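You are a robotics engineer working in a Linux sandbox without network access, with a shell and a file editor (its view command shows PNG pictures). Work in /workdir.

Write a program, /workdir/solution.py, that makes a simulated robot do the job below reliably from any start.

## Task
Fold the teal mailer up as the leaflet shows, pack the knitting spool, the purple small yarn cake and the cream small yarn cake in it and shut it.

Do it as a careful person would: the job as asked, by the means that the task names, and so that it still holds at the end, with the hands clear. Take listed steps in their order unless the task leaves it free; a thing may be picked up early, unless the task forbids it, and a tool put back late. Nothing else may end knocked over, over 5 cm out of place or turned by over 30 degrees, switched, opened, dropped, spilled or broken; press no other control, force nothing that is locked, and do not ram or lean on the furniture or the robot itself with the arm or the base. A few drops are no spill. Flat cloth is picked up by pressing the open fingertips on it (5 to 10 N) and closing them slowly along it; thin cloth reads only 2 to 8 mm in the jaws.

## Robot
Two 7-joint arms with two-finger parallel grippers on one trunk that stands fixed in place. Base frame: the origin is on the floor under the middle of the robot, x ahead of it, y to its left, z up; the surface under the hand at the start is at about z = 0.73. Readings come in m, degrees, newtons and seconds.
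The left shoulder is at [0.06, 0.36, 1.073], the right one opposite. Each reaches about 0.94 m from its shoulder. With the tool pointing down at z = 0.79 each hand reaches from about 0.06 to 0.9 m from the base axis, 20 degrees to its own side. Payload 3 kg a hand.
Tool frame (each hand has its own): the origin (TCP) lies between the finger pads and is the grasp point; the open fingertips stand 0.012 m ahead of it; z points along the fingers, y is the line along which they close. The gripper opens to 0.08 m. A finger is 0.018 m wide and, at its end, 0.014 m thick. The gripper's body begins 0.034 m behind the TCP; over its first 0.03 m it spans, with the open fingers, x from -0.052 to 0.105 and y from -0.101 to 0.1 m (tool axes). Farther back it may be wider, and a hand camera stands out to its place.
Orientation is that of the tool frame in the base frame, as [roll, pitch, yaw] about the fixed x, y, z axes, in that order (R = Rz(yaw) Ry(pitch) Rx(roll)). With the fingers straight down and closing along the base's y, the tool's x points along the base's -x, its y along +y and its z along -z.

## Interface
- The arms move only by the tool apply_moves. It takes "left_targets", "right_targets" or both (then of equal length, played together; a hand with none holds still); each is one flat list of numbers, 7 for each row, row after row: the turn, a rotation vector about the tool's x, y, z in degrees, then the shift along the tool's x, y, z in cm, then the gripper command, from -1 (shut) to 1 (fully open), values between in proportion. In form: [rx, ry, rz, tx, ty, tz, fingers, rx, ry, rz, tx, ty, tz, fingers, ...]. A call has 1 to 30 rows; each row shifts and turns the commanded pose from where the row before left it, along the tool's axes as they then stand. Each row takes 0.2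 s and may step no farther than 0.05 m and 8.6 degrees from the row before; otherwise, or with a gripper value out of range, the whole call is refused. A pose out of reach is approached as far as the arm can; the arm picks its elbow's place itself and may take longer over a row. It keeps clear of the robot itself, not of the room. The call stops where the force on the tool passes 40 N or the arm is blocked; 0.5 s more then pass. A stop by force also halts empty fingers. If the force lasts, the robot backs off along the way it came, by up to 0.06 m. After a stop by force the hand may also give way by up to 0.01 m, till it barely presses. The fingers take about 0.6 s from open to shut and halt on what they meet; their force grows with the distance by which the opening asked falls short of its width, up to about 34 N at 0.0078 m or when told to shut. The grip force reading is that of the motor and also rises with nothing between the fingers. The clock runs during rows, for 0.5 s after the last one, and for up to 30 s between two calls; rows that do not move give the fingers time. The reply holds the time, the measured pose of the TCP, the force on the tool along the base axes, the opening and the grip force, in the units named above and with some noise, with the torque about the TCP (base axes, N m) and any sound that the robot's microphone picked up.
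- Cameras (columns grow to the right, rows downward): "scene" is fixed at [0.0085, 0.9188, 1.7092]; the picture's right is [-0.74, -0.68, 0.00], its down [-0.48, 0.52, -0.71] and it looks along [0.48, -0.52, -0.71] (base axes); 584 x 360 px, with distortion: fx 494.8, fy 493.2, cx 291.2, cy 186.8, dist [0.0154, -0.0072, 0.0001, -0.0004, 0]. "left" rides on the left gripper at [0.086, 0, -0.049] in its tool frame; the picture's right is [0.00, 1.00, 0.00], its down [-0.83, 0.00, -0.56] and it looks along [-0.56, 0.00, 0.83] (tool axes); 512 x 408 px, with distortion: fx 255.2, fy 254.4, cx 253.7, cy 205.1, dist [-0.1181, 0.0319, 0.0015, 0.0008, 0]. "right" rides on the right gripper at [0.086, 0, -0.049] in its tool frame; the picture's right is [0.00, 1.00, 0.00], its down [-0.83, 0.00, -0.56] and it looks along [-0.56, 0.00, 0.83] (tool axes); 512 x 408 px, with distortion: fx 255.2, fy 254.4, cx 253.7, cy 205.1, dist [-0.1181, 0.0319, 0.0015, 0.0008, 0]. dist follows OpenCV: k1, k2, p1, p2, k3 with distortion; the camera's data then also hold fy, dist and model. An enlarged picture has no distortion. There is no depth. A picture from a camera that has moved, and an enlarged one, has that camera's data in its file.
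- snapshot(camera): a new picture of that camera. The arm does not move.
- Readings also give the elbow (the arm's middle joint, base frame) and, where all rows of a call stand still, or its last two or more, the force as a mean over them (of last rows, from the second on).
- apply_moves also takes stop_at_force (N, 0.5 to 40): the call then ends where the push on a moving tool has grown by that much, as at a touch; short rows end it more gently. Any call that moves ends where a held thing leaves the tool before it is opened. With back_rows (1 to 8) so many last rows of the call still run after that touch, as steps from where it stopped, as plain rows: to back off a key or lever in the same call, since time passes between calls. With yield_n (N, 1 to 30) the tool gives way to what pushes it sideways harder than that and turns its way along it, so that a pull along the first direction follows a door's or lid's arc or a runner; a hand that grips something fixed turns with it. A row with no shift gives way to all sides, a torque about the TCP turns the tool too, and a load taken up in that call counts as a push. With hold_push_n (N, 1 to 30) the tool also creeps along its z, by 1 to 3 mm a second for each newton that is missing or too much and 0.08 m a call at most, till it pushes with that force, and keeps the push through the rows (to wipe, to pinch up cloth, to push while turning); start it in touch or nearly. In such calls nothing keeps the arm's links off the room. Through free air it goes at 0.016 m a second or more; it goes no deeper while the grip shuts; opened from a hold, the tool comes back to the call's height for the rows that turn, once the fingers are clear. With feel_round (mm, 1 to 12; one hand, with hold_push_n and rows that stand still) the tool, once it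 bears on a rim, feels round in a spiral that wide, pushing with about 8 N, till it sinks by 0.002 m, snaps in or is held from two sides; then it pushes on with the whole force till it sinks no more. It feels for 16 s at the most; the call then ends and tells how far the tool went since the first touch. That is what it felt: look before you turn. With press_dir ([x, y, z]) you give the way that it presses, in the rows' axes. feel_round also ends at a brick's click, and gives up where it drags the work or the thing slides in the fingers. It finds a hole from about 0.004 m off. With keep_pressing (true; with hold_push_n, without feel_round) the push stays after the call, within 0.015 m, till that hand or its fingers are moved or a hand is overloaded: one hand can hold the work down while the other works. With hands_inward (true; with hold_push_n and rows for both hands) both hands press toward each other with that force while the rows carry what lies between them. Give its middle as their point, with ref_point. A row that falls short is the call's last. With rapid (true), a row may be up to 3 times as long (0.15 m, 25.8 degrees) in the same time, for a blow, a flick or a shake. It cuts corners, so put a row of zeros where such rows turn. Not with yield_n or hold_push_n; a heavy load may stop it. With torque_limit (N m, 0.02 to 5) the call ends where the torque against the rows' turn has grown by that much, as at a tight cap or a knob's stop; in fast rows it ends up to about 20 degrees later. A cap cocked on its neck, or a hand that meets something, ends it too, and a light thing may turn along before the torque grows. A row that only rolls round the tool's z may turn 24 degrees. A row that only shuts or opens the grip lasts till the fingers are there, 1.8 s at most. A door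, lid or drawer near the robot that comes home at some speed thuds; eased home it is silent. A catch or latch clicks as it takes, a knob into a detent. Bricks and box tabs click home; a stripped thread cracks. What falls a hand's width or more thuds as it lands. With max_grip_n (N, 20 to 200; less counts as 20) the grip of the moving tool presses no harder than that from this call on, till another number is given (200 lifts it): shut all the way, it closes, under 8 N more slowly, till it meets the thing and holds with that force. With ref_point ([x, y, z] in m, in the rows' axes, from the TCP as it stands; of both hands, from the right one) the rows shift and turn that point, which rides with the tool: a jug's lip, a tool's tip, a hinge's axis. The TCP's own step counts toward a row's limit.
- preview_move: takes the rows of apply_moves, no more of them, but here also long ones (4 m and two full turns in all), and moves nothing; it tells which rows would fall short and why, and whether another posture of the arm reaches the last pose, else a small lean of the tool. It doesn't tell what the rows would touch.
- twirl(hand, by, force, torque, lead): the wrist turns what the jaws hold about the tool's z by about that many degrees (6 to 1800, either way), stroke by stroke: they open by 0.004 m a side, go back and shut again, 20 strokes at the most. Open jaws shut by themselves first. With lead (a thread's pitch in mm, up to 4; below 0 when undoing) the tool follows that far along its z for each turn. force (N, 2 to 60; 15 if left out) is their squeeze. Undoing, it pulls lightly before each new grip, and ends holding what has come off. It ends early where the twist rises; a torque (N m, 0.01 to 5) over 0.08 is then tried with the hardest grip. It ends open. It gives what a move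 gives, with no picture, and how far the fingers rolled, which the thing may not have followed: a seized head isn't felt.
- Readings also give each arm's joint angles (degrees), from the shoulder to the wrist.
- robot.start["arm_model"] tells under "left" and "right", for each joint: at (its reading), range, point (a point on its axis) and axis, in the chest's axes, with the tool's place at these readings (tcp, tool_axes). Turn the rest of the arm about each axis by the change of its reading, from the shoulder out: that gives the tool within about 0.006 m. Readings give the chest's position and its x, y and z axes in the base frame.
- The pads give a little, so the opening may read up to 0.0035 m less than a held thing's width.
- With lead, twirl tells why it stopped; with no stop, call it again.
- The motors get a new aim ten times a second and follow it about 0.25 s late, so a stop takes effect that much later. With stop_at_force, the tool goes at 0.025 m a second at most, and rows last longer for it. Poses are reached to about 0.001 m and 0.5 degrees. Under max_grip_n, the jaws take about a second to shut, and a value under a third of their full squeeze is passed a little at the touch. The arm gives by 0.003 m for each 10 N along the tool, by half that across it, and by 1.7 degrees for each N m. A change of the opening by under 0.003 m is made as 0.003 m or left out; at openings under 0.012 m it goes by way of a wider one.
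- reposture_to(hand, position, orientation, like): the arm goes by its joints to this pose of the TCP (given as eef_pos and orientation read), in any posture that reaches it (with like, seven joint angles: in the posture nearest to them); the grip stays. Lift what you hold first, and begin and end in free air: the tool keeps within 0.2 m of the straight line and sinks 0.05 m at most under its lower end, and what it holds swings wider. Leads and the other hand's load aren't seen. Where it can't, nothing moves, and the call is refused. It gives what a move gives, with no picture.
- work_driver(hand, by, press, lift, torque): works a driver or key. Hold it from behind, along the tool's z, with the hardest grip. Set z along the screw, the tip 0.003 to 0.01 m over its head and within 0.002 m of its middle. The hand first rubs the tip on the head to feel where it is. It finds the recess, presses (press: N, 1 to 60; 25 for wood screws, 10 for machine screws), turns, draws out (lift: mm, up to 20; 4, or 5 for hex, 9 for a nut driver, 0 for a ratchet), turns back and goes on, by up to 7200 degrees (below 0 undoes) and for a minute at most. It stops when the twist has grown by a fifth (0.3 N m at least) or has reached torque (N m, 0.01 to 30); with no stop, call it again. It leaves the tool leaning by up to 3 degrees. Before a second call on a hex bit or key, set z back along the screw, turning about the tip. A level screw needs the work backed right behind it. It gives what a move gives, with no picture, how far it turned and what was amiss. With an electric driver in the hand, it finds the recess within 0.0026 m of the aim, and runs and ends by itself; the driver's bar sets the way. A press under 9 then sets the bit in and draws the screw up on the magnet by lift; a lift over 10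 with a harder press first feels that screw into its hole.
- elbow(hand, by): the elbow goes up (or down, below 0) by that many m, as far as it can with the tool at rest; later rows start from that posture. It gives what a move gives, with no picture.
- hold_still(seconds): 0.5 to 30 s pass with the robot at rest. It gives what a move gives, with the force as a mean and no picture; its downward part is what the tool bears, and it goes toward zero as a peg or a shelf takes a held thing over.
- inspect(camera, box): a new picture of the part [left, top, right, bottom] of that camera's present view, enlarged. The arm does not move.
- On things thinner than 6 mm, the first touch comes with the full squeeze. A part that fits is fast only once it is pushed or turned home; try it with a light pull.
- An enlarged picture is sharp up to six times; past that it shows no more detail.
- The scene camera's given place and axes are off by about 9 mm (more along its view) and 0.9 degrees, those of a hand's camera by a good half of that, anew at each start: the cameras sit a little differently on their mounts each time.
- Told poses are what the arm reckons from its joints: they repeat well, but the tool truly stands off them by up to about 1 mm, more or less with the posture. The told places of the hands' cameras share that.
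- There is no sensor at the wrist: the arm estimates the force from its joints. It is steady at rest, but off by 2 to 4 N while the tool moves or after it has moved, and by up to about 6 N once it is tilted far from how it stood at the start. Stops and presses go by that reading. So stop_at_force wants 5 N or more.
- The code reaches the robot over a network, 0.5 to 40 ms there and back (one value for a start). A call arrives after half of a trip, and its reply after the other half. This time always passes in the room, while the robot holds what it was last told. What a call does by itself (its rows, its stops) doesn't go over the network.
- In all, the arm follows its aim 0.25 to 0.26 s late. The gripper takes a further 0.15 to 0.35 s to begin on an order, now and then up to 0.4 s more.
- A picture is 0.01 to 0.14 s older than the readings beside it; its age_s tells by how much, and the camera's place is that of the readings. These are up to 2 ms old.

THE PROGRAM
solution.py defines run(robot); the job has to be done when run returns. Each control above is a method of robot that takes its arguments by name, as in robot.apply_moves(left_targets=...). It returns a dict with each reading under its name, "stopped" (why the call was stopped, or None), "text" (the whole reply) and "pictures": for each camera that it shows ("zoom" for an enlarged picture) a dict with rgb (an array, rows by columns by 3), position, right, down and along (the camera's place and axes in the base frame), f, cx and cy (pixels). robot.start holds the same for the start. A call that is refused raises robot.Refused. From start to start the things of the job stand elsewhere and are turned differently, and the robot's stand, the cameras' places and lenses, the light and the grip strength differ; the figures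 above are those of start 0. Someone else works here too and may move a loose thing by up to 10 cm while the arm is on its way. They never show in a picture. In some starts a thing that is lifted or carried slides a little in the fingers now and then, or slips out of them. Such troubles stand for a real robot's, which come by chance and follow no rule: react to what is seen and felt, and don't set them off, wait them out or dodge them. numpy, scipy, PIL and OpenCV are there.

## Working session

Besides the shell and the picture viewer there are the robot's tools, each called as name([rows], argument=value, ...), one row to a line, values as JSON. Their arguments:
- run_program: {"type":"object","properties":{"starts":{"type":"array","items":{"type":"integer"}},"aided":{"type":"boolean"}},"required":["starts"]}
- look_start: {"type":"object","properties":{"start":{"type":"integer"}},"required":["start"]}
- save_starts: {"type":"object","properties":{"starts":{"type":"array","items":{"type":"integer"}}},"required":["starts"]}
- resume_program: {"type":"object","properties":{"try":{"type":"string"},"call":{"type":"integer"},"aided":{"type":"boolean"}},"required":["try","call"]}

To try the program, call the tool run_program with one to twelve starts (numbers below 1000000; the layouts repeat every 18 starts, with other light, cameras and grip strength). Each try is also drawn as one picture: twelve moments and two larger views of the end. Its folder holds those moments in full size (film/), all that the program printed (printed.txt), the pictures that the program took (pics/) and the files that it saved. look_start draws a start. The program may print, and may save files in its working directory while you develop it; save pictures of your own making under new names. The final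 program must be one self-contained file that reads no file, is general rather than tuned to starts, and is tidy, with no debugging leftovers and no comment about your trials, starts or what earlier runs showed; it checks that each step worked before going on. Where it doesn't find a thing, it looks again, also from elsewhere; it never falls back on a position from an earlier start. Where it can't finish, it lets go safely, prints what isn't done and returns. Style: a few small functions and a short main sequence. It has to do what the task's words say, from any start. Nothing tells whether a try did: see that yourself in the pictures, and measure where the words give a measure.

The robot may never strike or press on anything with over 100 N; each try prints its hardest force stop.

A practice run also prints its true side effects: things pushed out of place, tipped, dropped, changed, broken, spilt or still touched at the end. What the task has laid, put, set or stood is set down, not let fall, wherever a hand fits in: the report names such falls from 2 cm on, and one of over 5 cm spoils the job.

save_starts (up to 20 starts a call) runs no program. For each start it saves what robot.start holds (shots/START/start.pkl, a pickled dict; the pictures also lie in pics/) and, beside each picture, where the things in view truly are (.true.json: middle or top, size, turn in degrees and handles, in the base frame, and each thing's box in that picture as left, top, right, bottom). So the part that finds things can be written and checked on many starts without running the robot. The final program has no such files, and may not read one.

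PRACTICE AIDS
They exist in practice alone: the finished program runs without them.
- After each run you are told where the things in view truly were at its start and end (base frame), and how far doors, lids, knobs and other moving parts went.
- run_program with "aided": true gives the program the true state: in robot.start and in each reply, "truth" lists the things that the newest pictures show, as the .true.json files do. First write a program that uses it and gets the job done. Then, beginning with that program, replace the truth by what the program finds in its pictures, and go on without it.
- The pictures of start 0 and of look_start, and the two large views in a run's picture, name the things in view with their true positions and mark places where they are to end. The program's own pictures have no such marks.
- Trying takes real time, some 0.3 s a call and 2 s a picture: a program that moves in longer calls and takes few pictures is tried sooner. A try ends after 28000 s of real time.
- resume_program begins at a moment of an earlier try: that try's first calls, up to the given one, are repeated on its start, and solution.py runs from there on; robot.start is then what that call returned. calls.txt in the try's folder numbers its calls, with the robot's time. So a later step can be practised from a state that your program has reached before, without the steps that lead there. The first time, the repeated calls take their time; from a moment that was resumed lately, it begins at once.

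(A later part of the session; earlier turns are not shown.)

```bash
cd /workdir; cat dev/sim.py; cat dev/layouts.py
```

```text
"""Local stand-in: blank + two floating compliant hands. Same call interface as the robot (subset)."""
import numpy as np, mujoco, cv2
from scipy.spatial.transform import Rotation as Rot
from scipy.spatial import ConvexHull
T=2.6
def rect(a,b,c,d): return [(a,c),(b,c),(b,d),(a,d)]
def panels():
    # name,parent,origin(mm, flat mailer frame),axis,polygon(flat frame),crease length
    P=[('base',None,(0,0),None,rect(-93.4,93.4,-56.5,56.5),0)]
    P.append(('front wall','base',(0,-56.5),(-1,0,0),rect(-90.5,90.5,-111,-56.5),181))
    P.append(('back wall','base',(0,56.5),(1,0,0),rect(-90.5,90.5,56.5,111.5),181))
    P.append(('lid','back wall',(0,111.5),(1,0,0),rect(-82,82,111.5,221.2),164))
    P.append(('tuck flap','lid',(0,221.2),(1,0,0),[(-77.5,221.2),(77.5,221.2),(77.5,250),(72,264),(57,270),(-57,270),(-72,264),(-77.5,250)],155))
    for s,n in((1,'right'),(-1,'left')):
        m=lambda Q:[(s*a,b) for a,b in Q]; ax=(0,-s,0)
        for t,w in((-1,'front'),(1,'back')):
            P.append((f'{n} {w} ear',f'{w} wall',(s*90,t*85),ax,[(s*a,t*b) for a,b in[(90,59.5),(139,59.5),(142,62.5),(142,95),(116,109),(90,110)]],50))
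        P.append((f'{n} outer wall','base',(s*93.4,0),ax,m(rect(93.4,148.3,-58,58)),113))
        P.append((f'{n} wall top',f'{n} outer wall',(s*148.3,0),ax,m(rect(148.3,155,-54,54)),108))
        P.append((f'{n} inner wall',f'{n} wall top',(s*155,0),ax,m([(155,-54),(207.7,-51),(207.7,51),(155,54)]),108))
        P.append((f'{n} lid wing','lid',(s*81.9,165),ax,m([(81.9,114.5),(92,117.5),(100,124.5),(114,142.5),(124,163.5),(127,180),(126,196),(81.9,213.5)]),99))
    return P
def mesh(name,V): return f'<mesh name="{name}" vertex="{" ".join("%.6f"%(x/1000) for v in V for x in v)}"/>'
def sym(L): return [(sx*x,y,z) for x,y,z in L for sx in(1,-1)]
FINGER={'tip':sym([(6,0.3,12.4),(6,13,12.4),(8.6,0,10),(8.6,14,10),(6.5,14,11.6),(6.5,0,11.9),(8.7,0,-5.6),(8.7,14,-5.6)]),
 'mid':sym([(8.7,8,-5.6),(8.7,14,-5.6),(10.5,17,-22.6),(10.5,25,-22.6)]),
 'root':sym([(10.5,10,-20),(10.5,25,-22.6),(10.5,10,-34),(10.5,25,-34)])}
def box(a,b,c,d,e,f): return [(x,y,z) for x in(a,b) for y in(c,d) for z in(e,f)]
def cube(c,h,tilt): 
    R=Rot.from_euler('y',tilt,degrees=True).as_matrix(); return [np.array(c)+R@np.array(v) for v in box(-h,h,-h,h,-h,h)]
HAND={'body':sym([(x,s*y,z) for x,y,z in[(18,96,-33.6),(21,102,-42),(28,102,-85),(31,60,-100),(26,100,-100)] for s in(1,-1)]),
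 'box':box(-52,-29,-14,14,-79,-39),'camera':cube((89,0,-59),13,-34),
 'stalk':[(x+dx,y,z+dz) for x,z in((25,-85),(80,-63)) for dx,dz in((2,-6),(-2,6)) for y in(-6,6)],
 'wrist':[(50*np.cos(a),50*np.sin(a),z) for a in np.arange(12)*np.pi/6 for z in(-103,-260)]}
DOWN=np.diag([-1.,1,-1])
class Refused(Exception): pass
class Sim:
    Refused=Refused
    def __init__(s,c=(0.55,0.18),yaw=-45,mu=1.0,mu_card=0.4,mu_table=0.6,My=1.0,ratio=0.625,hard=0.15,preset=None,film=0):
        s.P=panels(); s.My=My; s.ratio=ratio; s.hard=hard; s.film=film; s.frames=[]
        A=[];D={p[0]:p for p in s.P}
        def body(p):
            n,par,o,ax,poly,L=p; po=D[par][2] if par else None
            A.append(mesh(n,[(a-o[0],b-o[1],z) for a,b in poly for z in(-T/2,T/2)]))
            if par is None: x=f'<body name="{n}" pos="{c[0]} {c[1]} {0.73+T/2000}" euler="0 0 {yaw}"><freejoint/>'
            else:
                rng='-100 100' if 'top' in n or 'inner' in n else '-150 185'
                x=f'<body name="{n}" pos="{(o[0]-po[0])/1000} {(o[1]-po[1])/1000} 0"><joint name="{n}" axis="{ax[0]} {ax[1]} 0" range="{rng}" armature="2e-5" damping="{L*1.5e-5}" solreffriction="0.004 1" solimpfriction="0.99 0.999 0.001"/>'
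            x+=f'<geom name="{n}" type="mesh" mesh="{n}" density="190" friction="{mu_card}" contype="1" conaffinity="7"/>'
            return x+''.join(body(q) for q in s.P if q[1]==n)+'</body>'
        X=body(s.P[0]); act=''
        for k,V in {**FINGER,**HAND}.items(): A.append(mesh('m'+k,V))
        for h,ct in(('left',2),('right',4)):
            att=f'contype="{ct}" conaffinity="{7-ct}" priority="2" density="0"'
            X+=f'<body name="{h}" gravcomp="1"><inertial pos="0 0 0" mass="2" diaginertia="0.02 0.02 0.02"/>'
            for i,a in enumerate(('1 0 0','0 1 0','0 0 1')):
                X+=f'<joint name="{h}{i}" type="slide" axis="{a}" frictionloss="1.2"/>'; act+=f'<position joint="{h}{i}" kp="2400" kv="140"/>'
            for i,a in enumerate(('1 0 0','0 1 0','0 0 1')):
                X+=f'<joint name="{h}{i+3}" axis="{a}"/>'; act+=f'<position joint="{h}{i+3}" kp="34" kv="1.6"/>'
            X+=f'<body name="{h}tool" quat="0 0 1 0">'+''.join(f'<geom name="{h} {k}" type="mesh" mesh="m{k}" friction="0.6" {att}/>' for k in HAND)
            for f,q in(('a','1 0 0 0'),('b','0 0 0 1')):
                X+=f'<body quat="{q}" gravcomp="1"><inertial pos="0 0 0" mass="0.1" diaginertia="1e-4 1e-4 1e-4"/><joint name="{h}{f}" type="slide" axis="0 1 0" range="0 0.04" armature="0.3"/>'
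                X+=''.join(f'<geom name="{h} {k} {f}" type="mesh" mesh="m{k}" friction="{mu}" {att}/>' for k in FINGER)+'</body>'
                act+=f'<position joint="{h}{f}" kp="8700" kv="150" forcerange="-34 34"/>'
            X+='</body></body>'
        xml=f'''<mujoco><option timestep="0.001" integrator="implicitfast" cone="elliptic" impratio="20"><flag multiccd="enable"/></option>
        <default><geom solref="0.004 1" solimp="0.97 0.995 0.001"/></default><asset>{"".join(A)}</asset><worldbody>
        <geom name="table" type="plane" size="2 2 1" pos="0 0 0.73" friction="{mu_table}" priority="1" contype="1" conaffinity="7"/>{X}</worldbody>
        <equality><joint joint1="lefta" joint2="leftb" solref="0.004 1"/><joint joint1="righta" joint2="rightb" solref="0.004 1"/></equality>
        <contact><exclude body1="left outer wall" body2="left inner wall"/><exclude body1="right outer wall" body2="right inner wall"/></contact><actuator>{act}</actuator></mujoco>'''
        s.m=m=mujoco.MjModel.from_xml_string(xml); s.d=d=mujoco.MjData(m)
        s.names=[p[0] for p in s.P[1:]]; s.L=np.array([p[5] for p in s.P[1:]])/1000
        s.j=np.array([m.joint(n).id for n in s.names]); s.q=m.jnt_qposadr[s.j]; s.v=m.jnt_dofadr[s.j]
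        s.rest=np.zeros(len(s.j)); s.peak=np.zeros(len(s.j))
        for n,(peak,now) in (preset or {}).items():
            for i,k in enumerate(s.names):
                if k.endswith(n): s.peak[i]=peak; s.rest[i]=ratio*(peak-18); d.qpos[s.q[i]]=np.radians(now)
        s.cmd={}; s.t=0; s.touch={}; s.near=(1,'')
        for h,p in(('left',(0.45,0.45,1.0)),('right',(0.45,-0.25,1.0))):
            s.cmd[h]=np.array(list(p)+[0,0,0,0.04,0.04]); a=m.jnt_qposadr[m.joint(h+'0').id]; d.qpos[a:a+8]=s.cmd[h]
        s.hulls=[]
        for g in range(1,m.ngeom):
            k=m.geom_dataid[g]; V=m.mesh_vert[m.mesh_vertadr[k]:m.mesh_vertadr[k]+m.mesh_vertnum[k]].astype(float); s.hulls.append((g,V,ConvexHull(V)))
        s.parts={h:[m.geom(f'{h} {k}').id for k in HAND]+[m.geom(f'{h} {k} {f}').id for k in FINGER for f in'ab'] for h in s.cmd}
        s.advance(0.3); s.start=s.reply()
    def law(s,dt):
        th=np.degrees(s.d.qpos[s.q]); s.peak=np.maximum(s.peak,np.abs(th))
        a=np.abs(th); sg=np.sign(th); full=np.maximum(s.ratio*(a-18),0.8*s.ratio*(a-15)).clip(0); quick=(0.8*s.ratio*(a-15)).clip(0)
        r=s.rest*sg; r=np.where((quick>r)&(quick>0),quick,r); r=np.where((full>r)&(full>0),r+(full-r)*dt/4,r); s.rest=np.where(sg==0,s.rest,r*sg)
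        pk=np.maximum(s.peak,15); k=s.My*s.L*(1+s.hard*(pk-15)/75)/np.radians(pk-0.8*s.ratio*(pk-15))
        s.m.jnt_stiffness[s.j]=k; s.m.qpos_spring[s.q]=np.radians(s.rest); s.m.dof_frictionloss[s.v]=k*np.radians(0.11*np.abs(s.rest))+1e-5
    def advance(s,sec,goal=None):
        n=int(round(sec/0.01)); c0={h:v.copy() for h,v in s.cmd.items()}
        for i in range(n):
            for h,v in (goal or {}).items():
                s.cmd[h][:6]=c0[h][:6]+(v[:6]-c0[h][:6])*(i+1)/n
                s.cmd[h][6:]+=np.clip(v[6:]-s.cmd[h][6:],-0.0007,0.0007)
            s.d.ctrl[:]=np.r_[s.cmd['left'],s.cmd['right']]; s.law(0.01); mujoco.mj_step(s.m,s.d,10); s.t+=0.01
            if i%5==0: s.watch()
            if s.film and int(s.t/s.film+1e-6)>int((s.t-0.01)/s.film+1e-6): s.frames.append(s.draw())
    def watch(s):
        f=np.zeros(6); S={}
        for i in range(s.d.ncon):
            c=s.d.contact[i]; a,b=s.m.geom(c.geom1).name,s.m.geom(c.geom2).name
            if 'table' in(a,b) and (a in s.names+['base'] or b in s.names+['base']): continue
            mujoco.mj_contactForce(s.m,s.d,i,f); k=' | '.join(sorted((a,b)))
            S[k]=S.get(k,0)+f[0]
        for k,v in S.items():
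            if v>0.1: s.touch[k]=max(s.touch.get(k,0),v)
        if int(round(s.t*100))%20<5:
            for a in s.parts['left']:
                for b in s.parts['right']:
                    x=mujoco.mj_geomDistance(s.m,s.d,a,b,0.06,None)
                    if 0<abs(x)<s.near[0] and x<0.06: s.near=(x,s.m.geom(a).name+' | '+s.m.geom(b).name)
    def report(s,tag=''):
        sh=lambda k:k.replace('left ','L').replace('right ','R').replace(' wall','').replace(' | ','|')
        print(f'[{tag}] t={s.t:.0f}',*[f'{sh(k)}={v}' for k,v in s.angles().items()],s.pose()); print('     ',*[f'{sh(k)}:{v:.1f}' for k,v in s.touch.items()],'hands %.0f %s'%(s.near[0]*1000,s.near[1])); s.touch={}; s.near=(1,'')
    def angles(s): return {n:int(round(np.degrees(s.d.qpos[q]))) for n,q in zip(s.names,s.q) if abs(s.d.qpos[q])>0.03}
    def pose(s):
        R=s.d.body('base').xmat.reshape(3,3); return [round(float(x),1) for x in list(s.d.qpos[:3]*1000)+[np.degrees(np.arctan2(R[1,0],R[0,0])),np.degrees(np.arccos(min(1,R[2,2])))]]
    def reply(s):
        r={'clock':round(s.t,1),'stopped':None,'text':'','pictures':{'left':None,'right':None,'scene':None}}
        for i,h in enumerate(('left','right')):
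            b=s.d.body(h+'tool'); r[h+'_eef_pos']=list(b.xpos); r[h+'_orientation']=list(Rot.from_matrix(b.xmat.reshape(3,3)).as_euler('xyz',degrees=True))
            r[h+'_ft_force']=list(-s.d.actuator_force[8*i:8*i+3]); r[h+'_gripper_width']=round(float(s.d.joint(h+'a').qpos[0]+s.d.joint(h+'b').qpos[0]),4); r[h+'_grasp_force']=float(-s.d.actuator_force[8*i+6])
        p=s.pose(); r['truth']=[dict(name='teal mailer',centre=[x/1000 for x in p[:3]],yaw=p[3],tilt=p[4])]+[dict(name='teal mailer '+n,now=round(float(np.degrees(s.d.qpos[q])),1),pivot=list(s.d.body(n).xpos)) for n,q in zip(s.names,s.q)]
        return r
    def apply_moves(s,left_targets=None,right_targets=None,**kw):
        W={h:np.reshape(t,(-1,7)) for h,t in(('left',left_targets),('right',right_targets)) if t is not None}; goal={}
        for k in range(len(next(iter(W.values())))):
            for h,w in W.items():
                v=s.cmd[h]; R=Rot.from_euler('XYZ',v[3:6]).as_matrix()@DOWN
                assert np.linalg.norm(w[k,3:6])<=5.001 and (np.linalg.norm(w[k,:3])<=8.601),w[k]
                p=v[:3]+R@w[k,3:6]/100; e=Rot.from_matrix(R@Rot.from_rotvec(w[k,:3],degrees=True).as_matrix()@DOWN.T).as_euler('XYZ')
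                e[2]=v[5]+(e[2]-v[5]+np.pi)%(2*np.pi)-np.pi; g=(w[k,6]+1)*0.02-(0.004 if w[k,6]<-0.999 else 0); goal[h]=np.r_[p,e,g,g]
            s.advance(0.2,goal)
        s.advance(0.5,goal); return s.reply()
    def hold_still(s,seconds): s.advance(seconds); return s.reply()
    def snapshot(s,camera): return s.reply()
    def draw(s,views=((1,0,0.0),(0,-1,0.0),(0.01,-0.2,1)),size=(330,270),scale=700):
        out=[]; B=s.d.body('base'); yaw=np.radians(s.pose()[3]); M=Rot.from_euler('z',yaw).as_matrix(); c=np.r_[B.xpos[:2],0.73]
        for e in getattr(s,'views',views):
            e=np.array(e,float); e/=np.linalg.norm(e); r=np.cross([0,0,1],e); r/=np.linalg.norm(r); up=np.cross(e,r); W,H=size
            zb=np.full((H,W),-9.0); im=np.full((H,W,3),245,np.uint8); cy=H-12 if e[2]<0.3 else H*0.6
            for g,V,h in s.hulls:
                Rg=M.T@s.d.geom_xmat[g].reshape(3,3); Q=V@Rg.T+M.T@(s.d.geom_xpos[g]-c); N=h.equations[:,:3]@Rg.T
                x=W/2+scale*Q@r; y=cy-scale*Q@up; z=Q@e; n=s.m.geom(g).name
                col=np.array((150,160,30) if n in s.names+['base'] else (90,90,230) if n.startswith('left') else (230,140,90))
                if 'ear' in n or 'wing' in n: col=np.array((60,190,150))
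                for f,nn in zip(h.simplices,N):
                    if nn@e<1e-3: continue
                    x0,x1,y0,y1=max(int(x[f].min()),0),min(int(x[f].max())+2,W),max(int(y[f].min()),0),min(int(y[f].max())+2,H)
                    if x0>=x1 or y0>=y1: continue
                    mk=np.zeros((y1-y0,x1-x0),np.uint8); cv2.fillConvexPoly(mk,np.int32(np.c_[x[f]-x0,y[f]-y0]*16),1,shift=4)
                    yy,xx=np.mgrid[y0:y1,x0:x1]; zz=np.clip(z[f[0]]-((xx-x[f[0]])*(nn@r)-(yy-y[f[0]])*(nn@up))/scale/(nn@e),z[f].min(),z[f].max())
                    k=(mk>0)&(zz>zb[y0:y1,x0:x1]); zb[y0:y1,x0:x1][k]=zz[k]; im[y0:y1,x0:x1][k]=col*(0.55+0.45*abs(nn@(e*0.6+up*0.7+r*0.39)))
            out.append(im)
        im=np.vstack(out); cv2.putText(im,'%.1f'%s.t,(3,14),0,0.5,(0,0,0)); return im
    def save(s,name,n=5):
        F=s.frames; idx=np.linspace(0,len(F)-1,min(n,len(F))).round().astype(int); cv2.imwrite(name,np.hstack([F[i] for i in idx]))
import pickle,json,sys,numpy as np,cv2
exec(open('dev/lib0.py').read())
tiles=[]
xs=np.arange(1.15,0.30,-0.0033); ys=np.arange(0.80,-0.50,-0.0033)
X,Y=np.meshgrid(xs,ys,indexing='ij'); P=np.stack([X,Y,0*X+0.73],-1).reshape(-1,3)
for n in range(18):
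    s=pickle.load(open(f'shots/{n}/start.pkl','rb')); pic=s['pictures']['scene']
    uv=project(pic,P).reshape(X.shape+(2,)).astype(np.float32)
    im=cv2.remap(np.ascontiguousarray(pic['rgb'][...,::-1]),uv[...,0],uv[...,1],cv2.INTER_LINEAR)
    for x in (0.4,0.6,0.8,1.0):
        r=int((1.15-x)/0.0033); im[r,::4]=(0,0,255)
    for y in (-0.2,0,0.2,0.4,0.6):
        c=int((0.8-y)/0.0033); im[::4,c]=(0,0,255) if y else (255,0,0)
    cv2.putText(im,str(n),(4,20),0,0.7,(0,255,255),2); tiles.append(im)
tiles+= [0*im]*2
cv2.imwrite('v/layouts.png',np.vstack([np.hstack(tiles[i:i+4]) for i in range(0,20,4)]))
```

View /workdir/start0/pics/000_scene.png

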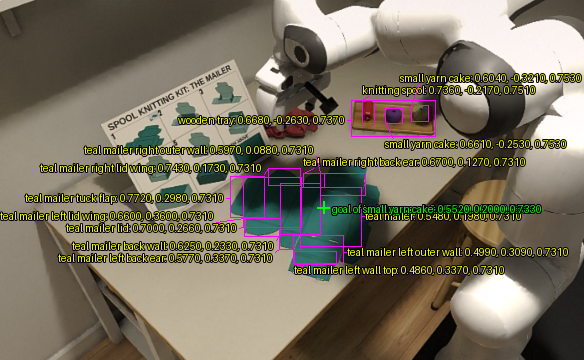

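```bash
cd /workdir; for r in 025_start2 026_start2 028_start0 029_start0 030_start0 031_start0 033_start0 034_start0 035_start0 036_start0 038_start0 040_start0 043_start0 044_start2; do echo "=== $r"; awk '/^def run\(/,0' runs/$r/solution.py; done
```

```text
=== 025_start2
def run(robot):
    global log
    rig=Rig(robot); B=box=truth(rig,tag='start')
    def log(tag,move=False): truth(rig,B,tag=tag,move=move)
    for k in range(3):
        if np.hypot(*(B.centre[:2]-(0.595,0.18)))<0.008 and abs(B.yaw+50)<3: break
        drag(rig,B,(0.595,0.18),-50); log('dragged',True)
    front_wall(rig,B); log('front',True)
    raise_lid(rig,B); back_wall(rig,B)
    rig.move(left=B.at([-150,200,230],attitude(180),80))
    rig.move(left=B.at([-220,-20,200],attitude(180),80))
    hold_front(rig,B,-1); log('held',True)
    carry(rig,B,-1,(0.585,0.26),-90); log('carried',True)
    rig.move(right=B.at([200,60,180],attitude(0),80))
    back_ear(rig,B,1,150); front_ear(rig,B,1,150)
=== 026_start2
def run(robot):
    global log
    rig=Rig(robot); B=box=truth(rig,tag='start')
    def log(tag,move=False): truth(rig,B,tag=tag,move=move)
    for k in range(3):
        if np.hypot(*(B.centre[:2]-(0.595,0.18)))<0.008 and abs(B.yaw+50)<3: break
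        drag(rig,B,(0.595,0.18),-50); log('dragged',True)
    front_wall(rig,B); log('front',True)
    raise_lid(rig,B); back_wall(rig,B)
    rig.move(left=B.at([-150,200,230],attitude(180),80))
    rig.move(left=B.at([-220,-20,200],attitude(180),80))
    hold_front(rig,B,-1); log('held',True)
    carry(rig,B,-1,(0.585,0.26),-90); log('carried',True)
    rig.move(right=B.at([200,60,180],attitude(0),80))
    back_ear(rig,B,1,150); front_ear(rig,B,1,150)
=== 028_start0
def run(robot):
    global log
    rig=Rig(robot); B=box=truth(rig,tag='start')
    def log(tag,move=False): truth(rig,B,tag=tag,move=move)
    for h in HANDS: print(B.local(rig.pos(h)), split(h,rig.att(h)))
    hold_down(rig, box, 'right', (180, 0), attitude(0, 15, 0), (3, 0, TIP))
    back_wall(rig,B)
    rig.move(left=B.at([-150,200,230],attitude(180),80))
    rig.move(left=B.at([-220,-20,200],attitude(180),80))
    hold_front(rig,B,-1); log('held',True)
    carry(rig,B,-1,(0.465,0.26),-90); log('carried',True)
    rig.move(right=B.at([200,60,180],attitude(0),80))
    back_ear(rig,B,1,150); front_ear(rig,B,1,150)
    ungrip(rig,'left'); rig.move(left=B.at([-200,0,180],attitude(180),80))
    rig.move(right=B.at([160,-60,150],attitude(0),80)); log('swap',True)
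    hold_front(rig,B,1); log('held',True)
    back_ear(rig,B,-1,150); front_ear(rig,B,-1,150); log('ears',True)
=== 029_start0
def run(robot):
    global log
    rig=Rig(robot); B=box=truth(rig,tag='start')
    def log(tag,move=False): truth(rig,B,tag=tag,move=move)
    hold_down(rig, box, 'right', (180, 0), attitude(0, 15, 0), (3, 0, TIP))
    back_wall(rig,B)
    rig.move(left=B.at([-150,200,230],attitude(180),80))
    rig.move(left=B.at([-220,-20,200],attitude(180),80))
    hold_front(rig,B,-1); log('held',True)
    carry(rig,B,-1,(0.465,0.26),-90); log('carried',True)
    rig.move(right=B.at([200,60,180],attitude(0),80))
    back_ear(rig,B,1,150); front_ear(rig,B,1,150)
    ungrip(rig,'left'); rig.move(left=B.at([-200,0,180],attitude(180),80))
    rig.move(right=B.at([160,-60,150],attitude(0),80)); log('swap',True)
    hold_front(rig,B,1); log('held',True)
    back_ear(rig,B,-1,150); front_ear(rig,B,-1,150); log('ears',True)
=== 030_start0
def run(robot):
    global log
    rig=Rig(robot); B=box=truth(rig,tag='start')
    def log(tag,move=False):
        truth(rig,B,cams=('scene','left'),tag=tag,move=move)
    rig.aim['right']=rig.shifted('right',width=0)
    rig.move(left=rig.shifted('left',(0,0,40)))
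    raise_side(rig,B,-1); roll_over(rig,B,-1)
=== 031_start0
def run(robot):
    global log
    rig=Rig(robot); listen(rig); B=box=truth(rig,tag='start')
    def log(tag,move=False):
        truth(rig,B,cams=('scene','left'),tag=tag,move=move); print('      tip',B.local(rig.pos('left')+rig.att('left')[:,2]*0.0124), round(rig.reply['left_grasp_force'],1))
    rig.aim['right']=rig.shifted('right',width=0)
    log('now')
    rig.move(left=[rig.shifted('left',width=10)]*4); log('10')
    for k in range(7):
        rig.move(step=3,left=rig.shifted('left',(0,0,-3 if k<2 else -2))); log(k)
        if rig.force('left')[2]>28: break
    print(rig.reply['text'])
    rig.move(step=3,left=rig.shifted('left',(0,0,10))); log('up')
    rig.move(left=[rig.shifted('left',width=30)]*4); log('30')
    rig.move(left=rig.shifted('left',(0,0,100))); log('off')
=== 033_start0
def run(robot):
    global log
    rig=Rig(robot); listen(rig); B=box=truth(rig,tag='start')
    def log(tag,move=False):
        truth(rig,B,cams=('scene','left'),tag=tag,move=move); print('      tip',B.local(rig.pos('left')+rig.att('left')[:,2]*0.0124), round(rig.reply['left_grasp_force'],1))
    rig.aim['right']=rig.shifted('right',width=0)
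    log('now')
    s=-1
    def way(z,w): return box.at([s*(94.7-w/2),0,z],attitude(-90),w)
    insist(rig,step=3,turn=2,left=way(20,20)); log('20')
    for z in (17,14,11,8,6):
        insist(rig,step=3,left=way(z,20)); log(z)
        if rig.force('left')[2]>18: break
    insist(rig,left=[way(z,w) for w in (17,13,0,0,0)]); log('shut')
    insist(rig,left=[way(z,30)]*4); log('30')
    rig.move(left=rig.shifted('left',(0,0,100))); log('off')
=== 034_start0
def run(robot):
    global log
    rig=Rig(robot); listen(rig); B=box=truth(rig,tag='start')
    B.centre[:2]=(0.464,0.259); B.yaw=-90
    def log(tag,move=False):
        truth(rig,B,cams=('scene','left'),tag=tag,move=move); print('      tip',B.local(rig.pos('left')+rig.att('left')[:,2]*0.0124), round(rig.reply['left_grasp_force'],1))
    rig.aim['right']=rig.shifted('right',width=0)
    s=-1; rig.aim['left']=rolling(B,s,155,34,8,0)
    def way(z,w,u=None): return box.at([s*(u or 94.7-w/2),0,z],attitude(-90),w)
    insist(rig,step=3,turn=2,left=[way(20,20),way(17,15)]); log('15')
    z=12; insist(rig,step=3,left=way(z,15)); log(z)
    insist(rig,left=[way(z,w,90) for w in (12,0,0,0,0,0,0)]); log('shut')
    for z in (9,6,4):
        insist(rig,step=3,left=way(z,0,90)); log(z)
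        if rig.force('left')[2]>26: break
    for t in (3,6): rig.wait(t); log('wait')
    insist(rig,left=[way(z,13,89)]*6); log('13')
    rig.wait(4); log('wait')
    insist(rig,left=[way(z,0,90)]*6); log('shut')
    insist(rig,left=[way(z,20,90)]*6); log('20')
    insist(rig,left=way(20,20,90)); log('up')
=== 035_start0
def run(robot):
    global log
    rig=Rig(robot); listen(rig); B=box=truth(rig,tag='start')
    def log(tag,move=False): truth(rig,B,cams=('scene','right'),tag=tag,move=move)
    rig.aim['right']=rig.shifted('right',width=0)
    rig.move(left=rig.shifted('left',(0,0,80)))
    ungrip(rig,'right',press=2)
    rig.move(right=B.at([210,0,150],attitude(0),80),left=B.at([-170,-40,170],attitude(180),80))
    rig.move(right=B.at([230,0,120],attitude(-90),40)); log('swap',True)
    hold_front(rig,B,-1); log('held',True)
    raise_side(rig,B,1); roll_over(rig,B,1); latch(rig,B,1)
    ungrip(rig,'left')
    rig.move(right=B.at([250,0,200],attitude(-90),80),left=B.at([-200,-40,200],attitude(180),80)); log('end',True)
=== 036_start0
def run(robot):
    global log
    rig=Rig(robot); listen(rig); B=box=truth(rig,tag='start')
    def stuff(cams=('scene','right')):
        out=[]
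        for c in cams:
            t=robot.snapshot(camera=c)['truth']; t=t['things'] if isinstance(t,dict) else t
            out+=[e for e in t if ('cake' in e['name'] or 'spool' in e['name']) and e['centre'] not in [o['centre'] for o in out]]
        return out
    def log(tag,move=False):
        truth(rig,B,tag=tag,move=move); print('     ',*[(e['name'][-5:],B.local(np.array(e['centre'])).round(),round(e['yaw']-B.yaw),e['tilt']) for e in stuff() if e['centre'][1]>0.02])
    rig.aim['left']=rig.shifted('left',width=0)
    rig.move(right=[B.at([110,0,160],attitude(-90),80),(np.array([0.55,-0.2,0.98]),attitude(180),80)])
    carry(rig,B,-1,(0.465,0.14),-90); ungrip(rig,'left',press=3)
    rig.move(left=B.at([-260,-40,200],attitude(180),80)); log('carried',True)
    pick(rig,(0.736,-0.217),124,50,16,0); put(rig,B,(38,0),14,0,0,20.5); log('spool',True)
    pick(rig,(0.661,-0.253),124,70,26,20); put(rig,B,(-29,26),24,20,0,-19); log('purple',True)
    pick(rig,(0.604,-0.321),180,70,26,20); put(rig,B,(-5.5,-16),24,20,12,0); log('cream',True)
=== 038_start0
def run(robot):
    global log
    rig=Rig(robot); listen(rig); B=box=truth(rig,tag='start')
    def stuff(cams=('scene','right')):
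        out=[]
        for c in cams:
            t=robot.snapshot(camera=c)['truth']; t=t['things'] if isinstance(t,dict) else t
            out+=[e for e in t if ('cake' in e['name'] or 'spool' in e['name']) and e['centre'] not in [o['centre'] for o in out]]
        return out
    def log(tag,move=False):
        truth(rig,B,tag=tag,move=move); print('     ',*[(e['name'][-5:],B.local(np.array(e['centre'])).round(),round(e['yaw']-B.yaw),e['tilt']) for e in stuff() if e['centre'][1]>0.02])
    rig.move(left=B.at([-230,20,250],attitude(180),80))
    pick(rig,(0.661,-0.253),124,70,42,26,20); put(rig,B,(-29,26),54,25,20,0,-19); log('purple',True)
    pick(rig,(0.604,-0.321),180,70,42,26,20); put(rig,B,(-5.5,-16),54,25,20,12,0); log('cream',True)
    def log(tag,move=False): truth(rig,B,cams=('scene','left','right'),tag=tag,move=move)
    A=B.angles['back wall']+B.angles['lid']
    crease(rig,[LidFlap(B,1,A),LidFlap(B,-1,A)],0,33,20,3)
    rig.move(right=B.at([270,-25,180],attitude(-90),80),left=B.at([-200,60,300],attitude(180),80))
    A=B.angles['back wall']+B.angles['lid']
    crease(rig,[LidFlap(B,0,A)],2.5,38,0,5)
=== 040_start0
def run(robot):
    global log
    rig=Rig(robot); listen(rig); B=box=truth(rig,tag='start')
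    def log(tag,move=False): truth(rig,B,cams=('scene','left','right'),tag=tag,move=move)
    log('s',True)
    A=B.angles.get('back wall',89.3)+B.angles['lid']
    crease(rig,[LidFlap(B,1,A),LidFlap(B,-1,A)],0,30,18,3)
    rig.move(right=B.at([270,-25,180],attitude(-90),80),left=B.at([-200,60,300],attitude(180),80))
    A=B.angles.get('back wall',89.3)+B.angles['lid']
    crease(rig,[LidFlap(B,0,A)],2.5,38,0,5)
=== 043_start0
def run(robot):
    global log
    rig=Rig(robot); listen(rig); B=Mailer((0.463,0.131),-88.9)
    def log(tag,move=False): truth(rig,B,cams=('scene','left','right'),tag=tag,move=move)
    f=LidFlap(B,0,73)
    rig.move(loose=4,left=[f.squeeze(d,w) for d,w in np.linspace((20,42),(38,16),6)])
    rig.move(loose=4,left=[f.squeeze(38,0)]*6)
    rig.move(right=B.at([230,-25,110],attitude(0),80))
    shut_lid(rig,B,107)
=== 044_start2
def run(robot):
    global log
    rig=Rig(robot); listen(rig); B=truth(rig,cams=('scene','left'),tag='start')
    def log(tag,move=False): truth(rig,B,cams=('scene','left'),tag=tag,move=move)
    prise_lid(rig,B); log('set',True)
    raise_lid(rig,B)
    back_wall(rig,B)
```

```bash
cd /workdir; for r in 028_start0 029_start0 034_start0 036_start0 045_start2; do echo "=== $r"; cut -c1-220 runs/$r/printed.txt; done
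```

```text
=== 028_start0
>> start t 113.8 ([0.519, 0.191, 0.731], -46.2, 0) bw=85.5 fw=82.8 lbe=-7.0 lid=14.6 rbe=-7.0 tf=1.4 F [-1.5 -0.3 -0.8] [ 1.5  0.7 -0.6] w 0.0 79.9
[  2.6 204.9 157.4] [-13.9  14.8  42.8]
[180.7  -1.7 150.2] [ 11.   10.2 312.8]
Traceback (most recent call last):
  File "solution.py", line 354, in run
    back_wall(rig,B)
    ~~~~~~~~~^^^^^^^
  File "solution.py", line 243, in back_wall
    rig.move(left=arc, step=12)
    ~~~~~~~~^^^^^^^^^^^^^^^^^^^
  File "solution.py", line 84, in move
    raise Trouble(self.reply['stopped'] or short[0])
<run_path>.Trouble: stopped in row 20 (left hand): the force on the tool passed its limit at 48 N (the readings are from after the stop); the commanded pose is now the measured one
=== 029_start0
>> start t 113.8 ([0.519, 0.191, 0.731], -46.2, 0) bw=85.5 fw=82.8 lbe=-7.0 lid=14.6 rbe=-7.0 tf=1.4 F [-1.5 -0.3 -0.8] [ 1.5  0.7 -0.6] w 0.0 79.9
>> over t 125.5 ([0.52, 0.192, 0.731], -46.2, 0) bw=141.0 fw=82.8 lbe=-9.4 lid=14.5 rbe=-9.4 F [-4.4  4.9  6.3] [ 0.1 -3.5 16.7] w 0.0 79.9
>> lid over t 138.3 ([0.519, 0.19, 0.731], -46.2, 0) bw=139.3 fw=82.8 lbe=-10.7 lid=-39.0 rbe=-10.7 tf=-1.6 F [-2.4  4.3  7.7] [ 0.8 -2.2 -0.9] w 0.0 0.0
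>> end t 146.3 ([0.507, 0.18, 0.732], -46.2, 0) bw=81.2 fw=82.7 lbe=-7.3 lid=-16.1 rbe=-7.3 tf=-1.4 F [-1.2  1.  -0.2] [1.3 0.9 0.6] w 0.0 79.7
>> held t 157.7 ([0.507, 0.181, 0.732], -46.2, 0) bw=78.3 fw=89.7 lbe=-7.3 lid=-16.3 rbe=-7.3 F [-0.8  0.3 10.3] [1.5 1.  0.6] w 2.9 79.7
>> carried t 162.0 ([0.464, 0.26, 0.732], -90.0, 0) bw=76.5 fw=90.0 lbe=-7.3 lid=-16.7 rbe=-7.3 F [ 0.9 -1.8  9.1] [-0.6  1.9  0.9] w 2.9 79.7
>> ear over t 174.2 ([0.464, 0.261, 0.731], -90.0, 0) bw=82.6 fw=90.0 lbe=-7.3 rbe=144.7 rlw=1.2 F [-2.4 -2.1  9.7] [ 0.4 -1.5 -0.1] w 2.9 79.7
>> ear released t 177.0 ([0.464, 0.261, 0.732], -90.0, 0) bw=79.3 fw=90.0 lbe=-7.3 rbe=80.4 rlw=1.2 F [-2.5 -1.8  9.5] [-0.3  0.3 -0.4] w 2.9 79.7
>> ear over t 185.0 ([0.465, 0.261, 0.732], -90.0, 0) bw=79.3 fw=89.7 lbe=-7.3 rbe=80.4 rfe=151.7 rlw=1.2 F [-2.3 -1.6  9.9] [-0.6  1.  -0.4] w 2.9 79.7
>> ear released t 187.9 ([0.465, 0.261, 0.732], -90.0, 0) bw=79.3 fw=89.8 lbe=-7.3 rbe=80.4 rfe=84.6 rlw=1.2 F [-2.6 -1.3 10.1] [-0.7  0.3 -0.6] w 2.9 79.7
>> swap t 195.8 ([0.465, 0.26, 0.731], -90.0, 0) fw=83.1 lbe=-7.3 rbe=80.4 rfe=84.6 rlw=1.2 F [-1.8 -1.1 -1.3] [-0.6  1.  -0.4] w 79.9 79.7
>> held t 201.3 ([0.464, 0.259, 0.731], -90.0, 0) bw=76.9 fw=89.9 lid=-16.6 rbe=80.4 rfe=84.6 rlw=1.2 F [-2.4 -0.2 -0.8] [3.2 0.5 7.6] w 79.9 2.9
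>> ear over t 211.1 ([0.465, 0.259, 0.732], -90.0, 0) bw=81.8 fw=89.8 lbe=144.9 rbe=80.3 rfe=84.5 F [-2.1 -1.2  1.5] [1.3 0.4 7.9] w 79.8 2.9
>> ear released t 213.9 ([0.464, 0.259, 0.732], -90.0, 0) bw=79.1 fw=89.8 lbe=80.8 rbe=80.3 rfe=84.5 F [ 0.2  0.6 -0.4] [0.6 1.5 6.8] w 79.9 2.9
>> ear over t 223.5 ([0.464, 0.259, 0.732], -90.0, 0) bw=79.1 fw=89.8 lbe=80.8 lfe=150.7 rbe=80.3 rfe=84.5 F [-1.1  0.8 -0.3] [1.4 0.1 7.2] w 79.9 2.9
>> ear released t 226.4 ([0.464, 0.259, 0.732], -90.0, 0) bw=79.0 fw=89.9 lbe=80.8 lfe=83.9 rbe=80.3 rfe=84.5 F [-3.4  0.4 -0.6] [0.1 1.4 5.3] w 79.9 2.9
>> ears t 226.4 ([0.464, 0.259, 0.732], -90.0, 0) bw=79.0 fw=89.8 lbe=80.8 lfe=83.9 rbe=80.3 rfe=84.5 F [-3.4  0.4 -0.6] [0.1 1.4 5.3] w 79.9 2.9
=== 034_start0
>> start t 247.2 ([0.464, 0.258, 0.731], -90.0, 0) bw=79.2 fw=89.8 lfe=89.4 liw=94.1 low=88.5 lwt=61.0 lid=-16.5 rbe=80.3 rfe=84.5 rlw=1.1 F [ 1.1 -0.   6.8] [1.1 1.4 7.2] w 23.8 2.9
>> 15 t 249.5 ([0.464, 0.259, 0.731], -90.0, 0) bw=80.2 liw=109.8 low=89.4 lwt=59.3 tf=-1.4 F [ 3.4 -1.1  6.3] [1.  1.8 5.4] w 16.5 2.9
      tip [-87.   -0.5  19.6] 4.1
>> 12 t 250.5 ([0.464, 0.259, 0.731], -90.0, 0) liw=110.9 F [0.8 0.5 7.4] [2.  1.5 4. ] w 16.4 2.9
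      tip [-87.1  -0.8  14.9] 4.5
>> shut t 252.7 ([0.464, 0.259, 0.731], -90.0, 0) bw=81.6 liw=119.7 low=90.4 F [-0.1  0.5  6.9] [1.  0.6 5.8] w 9.0 2.9
      tip [-90.1  -0.8  14.8] 33.9
>> 9 t 253.5 ([0.464, 0.259, 0.731], -90.0, 0)  F [ 0.7 -2.4 17.7] [0.3 1.5 4.8] w 9.0 2.9
      tip [-90.1  -0.8  14.7] 34.1
>> 6 t 254.3 ([0.464, 0.259, 0.731], -90.0, 0) lwt=60.3 F [ 0.9 -5.3 24.7] [0.4 1.7 4.3] w 9.0 2.9
      tip [-90.1  -0.7  14.7] 33.7
>> 4 t 255.1 ([0.464, 0.259, 0.731], -90.0, 0) liw=118.8 F [ 0.7 -6.  32.6] [-0.3  2.3  4. ] w 9.0 2.9
      tip [-90.2  -0.7  14.6] 34.1
>> wait t 258.7 ([0.464, 0.259, 0.731], -90.0, 0) liw=115.0 lwt=64.8 F [ 0.5 -5.7 26.5] [1. 1. 6.] w 9.1 2.9
      tip [-90.1  -0.5  14. ] 33.9
>> wait t 265.2 ([0.464, 0.259, 0.731], -90.0, 0) bw=82.8 liw=108.9 lwt=71.2 F [ 0.1 -5.2 30.4] [-1.7  3.   2.5] w 9.2 2.9
      tip [-90.2  -0.3  13.5] 33.8
   ~~ 267.0 heard: click, click
>> 13 t 267.0 ([0.464, 0.259, 0.731], -90.0, 0) bw=87.6 liw=91.2 lwt=89.3 F [-0.1 -4.1 22.2] [-0.6  1.8  4.5] w 13.2 2.9
      tip [-89.4   0.1  11.6] 0.1
>> wait t 271.6 ([0.464, 0.259, 0.731], -90.0, 0)  F [-0.2 -3.  20.4] [0.8 0.9 5.6] w 13.2 2.9
      tip [-89.5   0.2  11.6] 0.1
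>> shut t 273.4 ([0.464, 0.259, 0.731], -90.0, 0) liw=89.6 lwt=90.9 F [-2.2 -4.6 18.9] [0.8 1.4 4.8] w 9.4 2.9
      tip [-90.1  -0.   11.4] 33.9
>> 20 t 276.0 ([0.464, 0.259, 0.732], -90.0, 0) low=89.5 lwt=89.6 F [ 1.2 -0.  -1. ] [1.8 0.4 5.4] w 20.4 2.9
      tip [-90.2  -0.2  11.6] 0.1
>> up t 276.8 ([0.464, 0.259, 0.732], -90.0, 0)  F [-0.6 -0.5 -1.3] [0.6 0.8 5.5] w 20.4 2.9
      tip [-90.6  -0.5  20.3] 0.0
=== 036_start0
>> start t 335.9 ([0.464, 0.261, 0.732], -90.0, 0) bw=89.2 fw=90.0 lfe=89.5 liw=89.7 low=89.5 lwt=89.5 lid=-16.4 rbe=89.5 rfe=89.5 row=89.5 rwt=89.7 tf=-1.3 F [-2.5  0.3 -0.5] [-0.5  0.7  0.8] w 2.9 24.2
>> carried t 349.0 ([0.465, 0.14, 0.731], -90.0, 0) riw=89.6 F [-1.1 -1.3  0.4] [ 0.4  1.2 -1. ] w 79.9 79.9
     
grip 33.5 19.4
>> over t 362.0 ([0.465, 0.14, 0.731], -90.0, 0) rlw=1.1 F [-2.6 -0.7 -0.5] [-0.3  0.3 -0.3] w 79.9 33.5
      ('spool', array([38., -1., 94.]), 270, 1)
>> down t 364.2 ([0.465, 0.14, 0.731], -90.0, 0)  F [-2.4 -1.3 -0.7] [-0.8  0.1  4.5] w 79.9 33.5
      ('spool', array([38., -0., 20.]), 270, 1)
>> spool t 374.8 ([0.465, 0.14, 0.731], -90.0, 0)  F [-1.   0.6 -0.2] [-0.4  0.8  0.4] w 79.9 60.3
      ('spool', array([58., -0., 20.]), 270, 0)
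grip 32.800000000000004 15.8
>> over t 387.1 ([0.465, 0.14, 0.731], -90.0, 0)  F [-1.6 -0.6  0.4] [-0.5  1.3 -0.4] w 79.9 30.7
      ('spool', array([58., -0., 20.]), 270, 0) (' cake', array([-29.,  26.,  87.]), 90, 0)
>> down t 389.1 ([0.465, 0.14, 0.731], -90.0, 0)  F [-0.9  1.5 -0.7] [ 0.7 -0.4  3.3] w 79.9 30.7
      ('spool', array([58., -0., 20.]), 270, 0) (' cake', array([-29.,  27.,  22.]), 90, 0)
>> purple t 399.4 ([0.467, 0.146, 0.731], -90.0, 0)  F [-1.2 -0.8 -0.5] [-1.   0.  -0.3] w 79.9 60.3
      ('spool', array([59., -0., 20.]), -89, 0) (' cake', array([15., 27., 30.]), 211, 137)
grip 30.900000000000002 18.4
>> over t 411.3 ([0.467, 0.146, 0.731], -90.0, 0)  F [-1.7  0.7 -1.2] [0.8 0.5 0.4] w 79.9 30.9
      ('spool', array([59., -0., 20.]), -89, 0) (' cake', array([15., 27., 30.]), 211, 137) (' cake', array([ -5., -14.,  86.]), 85, 0)
>> down t 413.3 ([0.469, 0.146, 0.731], -90.0, 0)  F [-2.9  1.1 -1.7] [ 0.5 -0.2  4.5] w 79.9 30.9
      ('spool', array([61.,  2., 20.]), 268, 0) (' cake', array([21., 30., 30.]), 191, 136) (' cake', array([ -6., -14.,  22.]), 85, 0)
>> cream t 418.6 ([0.471, 0.146, 0.731], -90.6, 0)  F [-1.4 -0.8 -1.5] [-1.8  0.4  0.1] w 79.9 60.3
      ('spool', array([61., -0., 20.]), 268, 0) (' cake', array([19., 23., 30.]), 210, 139) (' cake', array([ -9., -28.,  22.]), 89, 0)
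=== 045_start2
>> start t 56.8 ([0.6, 0.184, 0.731], -48.7, 0) fw=82.7 F [1.6 0.7 1.6] [-0.7 -0.8  0. ] w 80.0 80.0
>> held t 68.3 ([0.601, 0.185, 0.732], -48.7, 0)  F [ 1.9  0.2 -1.5] [ 2.1 -5.5 17.3] w 0.0 45.0
>> prised t 77.7 ([0.601, 0.185, 0.732], -48.0, 0) lid=35.7 tf=7.4 F [ 0.2 10.4  3.7] [ 2.3 -7.9 18.8] w 0.0 45.0
>> released t 80.5 ([0.601, 0.185, 0.732], -48.0, 0) lid=10.8 tf=0.7 F [ 0.9 -1.9  0.1] [ 1.9 -7.2 19.1] w 0.0 45.0
>> set t 83.0 ([0.6, 0.184, 0.732], -48.7, 0)  F [ 0.6 -2.5 -1.3] [-0.1 -1.2 -3.1] w 0.0 45.0
>> held t 90.7 ([0.601, 0.184, 0.732], -48.7, 0)  F [ 1.2 -3.5 -0.7] [-2.2 -5.9 18. ] w 0.0 80.0
>> touch t 94.5 ([0.6, 0.183, 0.732], -48.0, 0)  F [-1.   6.4  1.5] [-1.8 -4.5 16.7] w 0.0 80.0
>> up t 99.5 ([0.6, 0.183, 0.732], -48.0, 0) bw=88.5 lid=32.7 tf=3.5 F [1.5 0.6 0.3] [-1.2 -2.9 16.7] w 0.0 80.0
>> released t 102.2 ([0.601, 0.183, 0.732], -48.0, 0) bw=37.9 lid=16.1 tf=1.5 F [ 1.1 -1.8 -1.7] [-1.4 -4.  16.6] w 0.0 80.0
>> over t 110.5 ([0.6, 0.183, 0.732], -48.0, 0) bw=137.8 lbe=-2.5 rbe=-2.5 F [0.3 6.9 6.8] [-1.1 -2.8 16.2] w 0.0 80.0
>> lid over t 123.7 ([0.598, 0.181, 0.731], -47.8, 0) bw=135.1 lid=-35.3 tf=-1.5 F [1.2 3.4 9.2] [-0.9 -0.8 -2.3] w 0.0 0.0
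>> end t 131.3 ([0.58, 0.165, 0.732], -48.7, 0) lid=-13.4 rbe=-1.3 F [ 1.1 -0.7 -2. ] [-0.6 -0.3 -1.7] w 0.0 80.0
```

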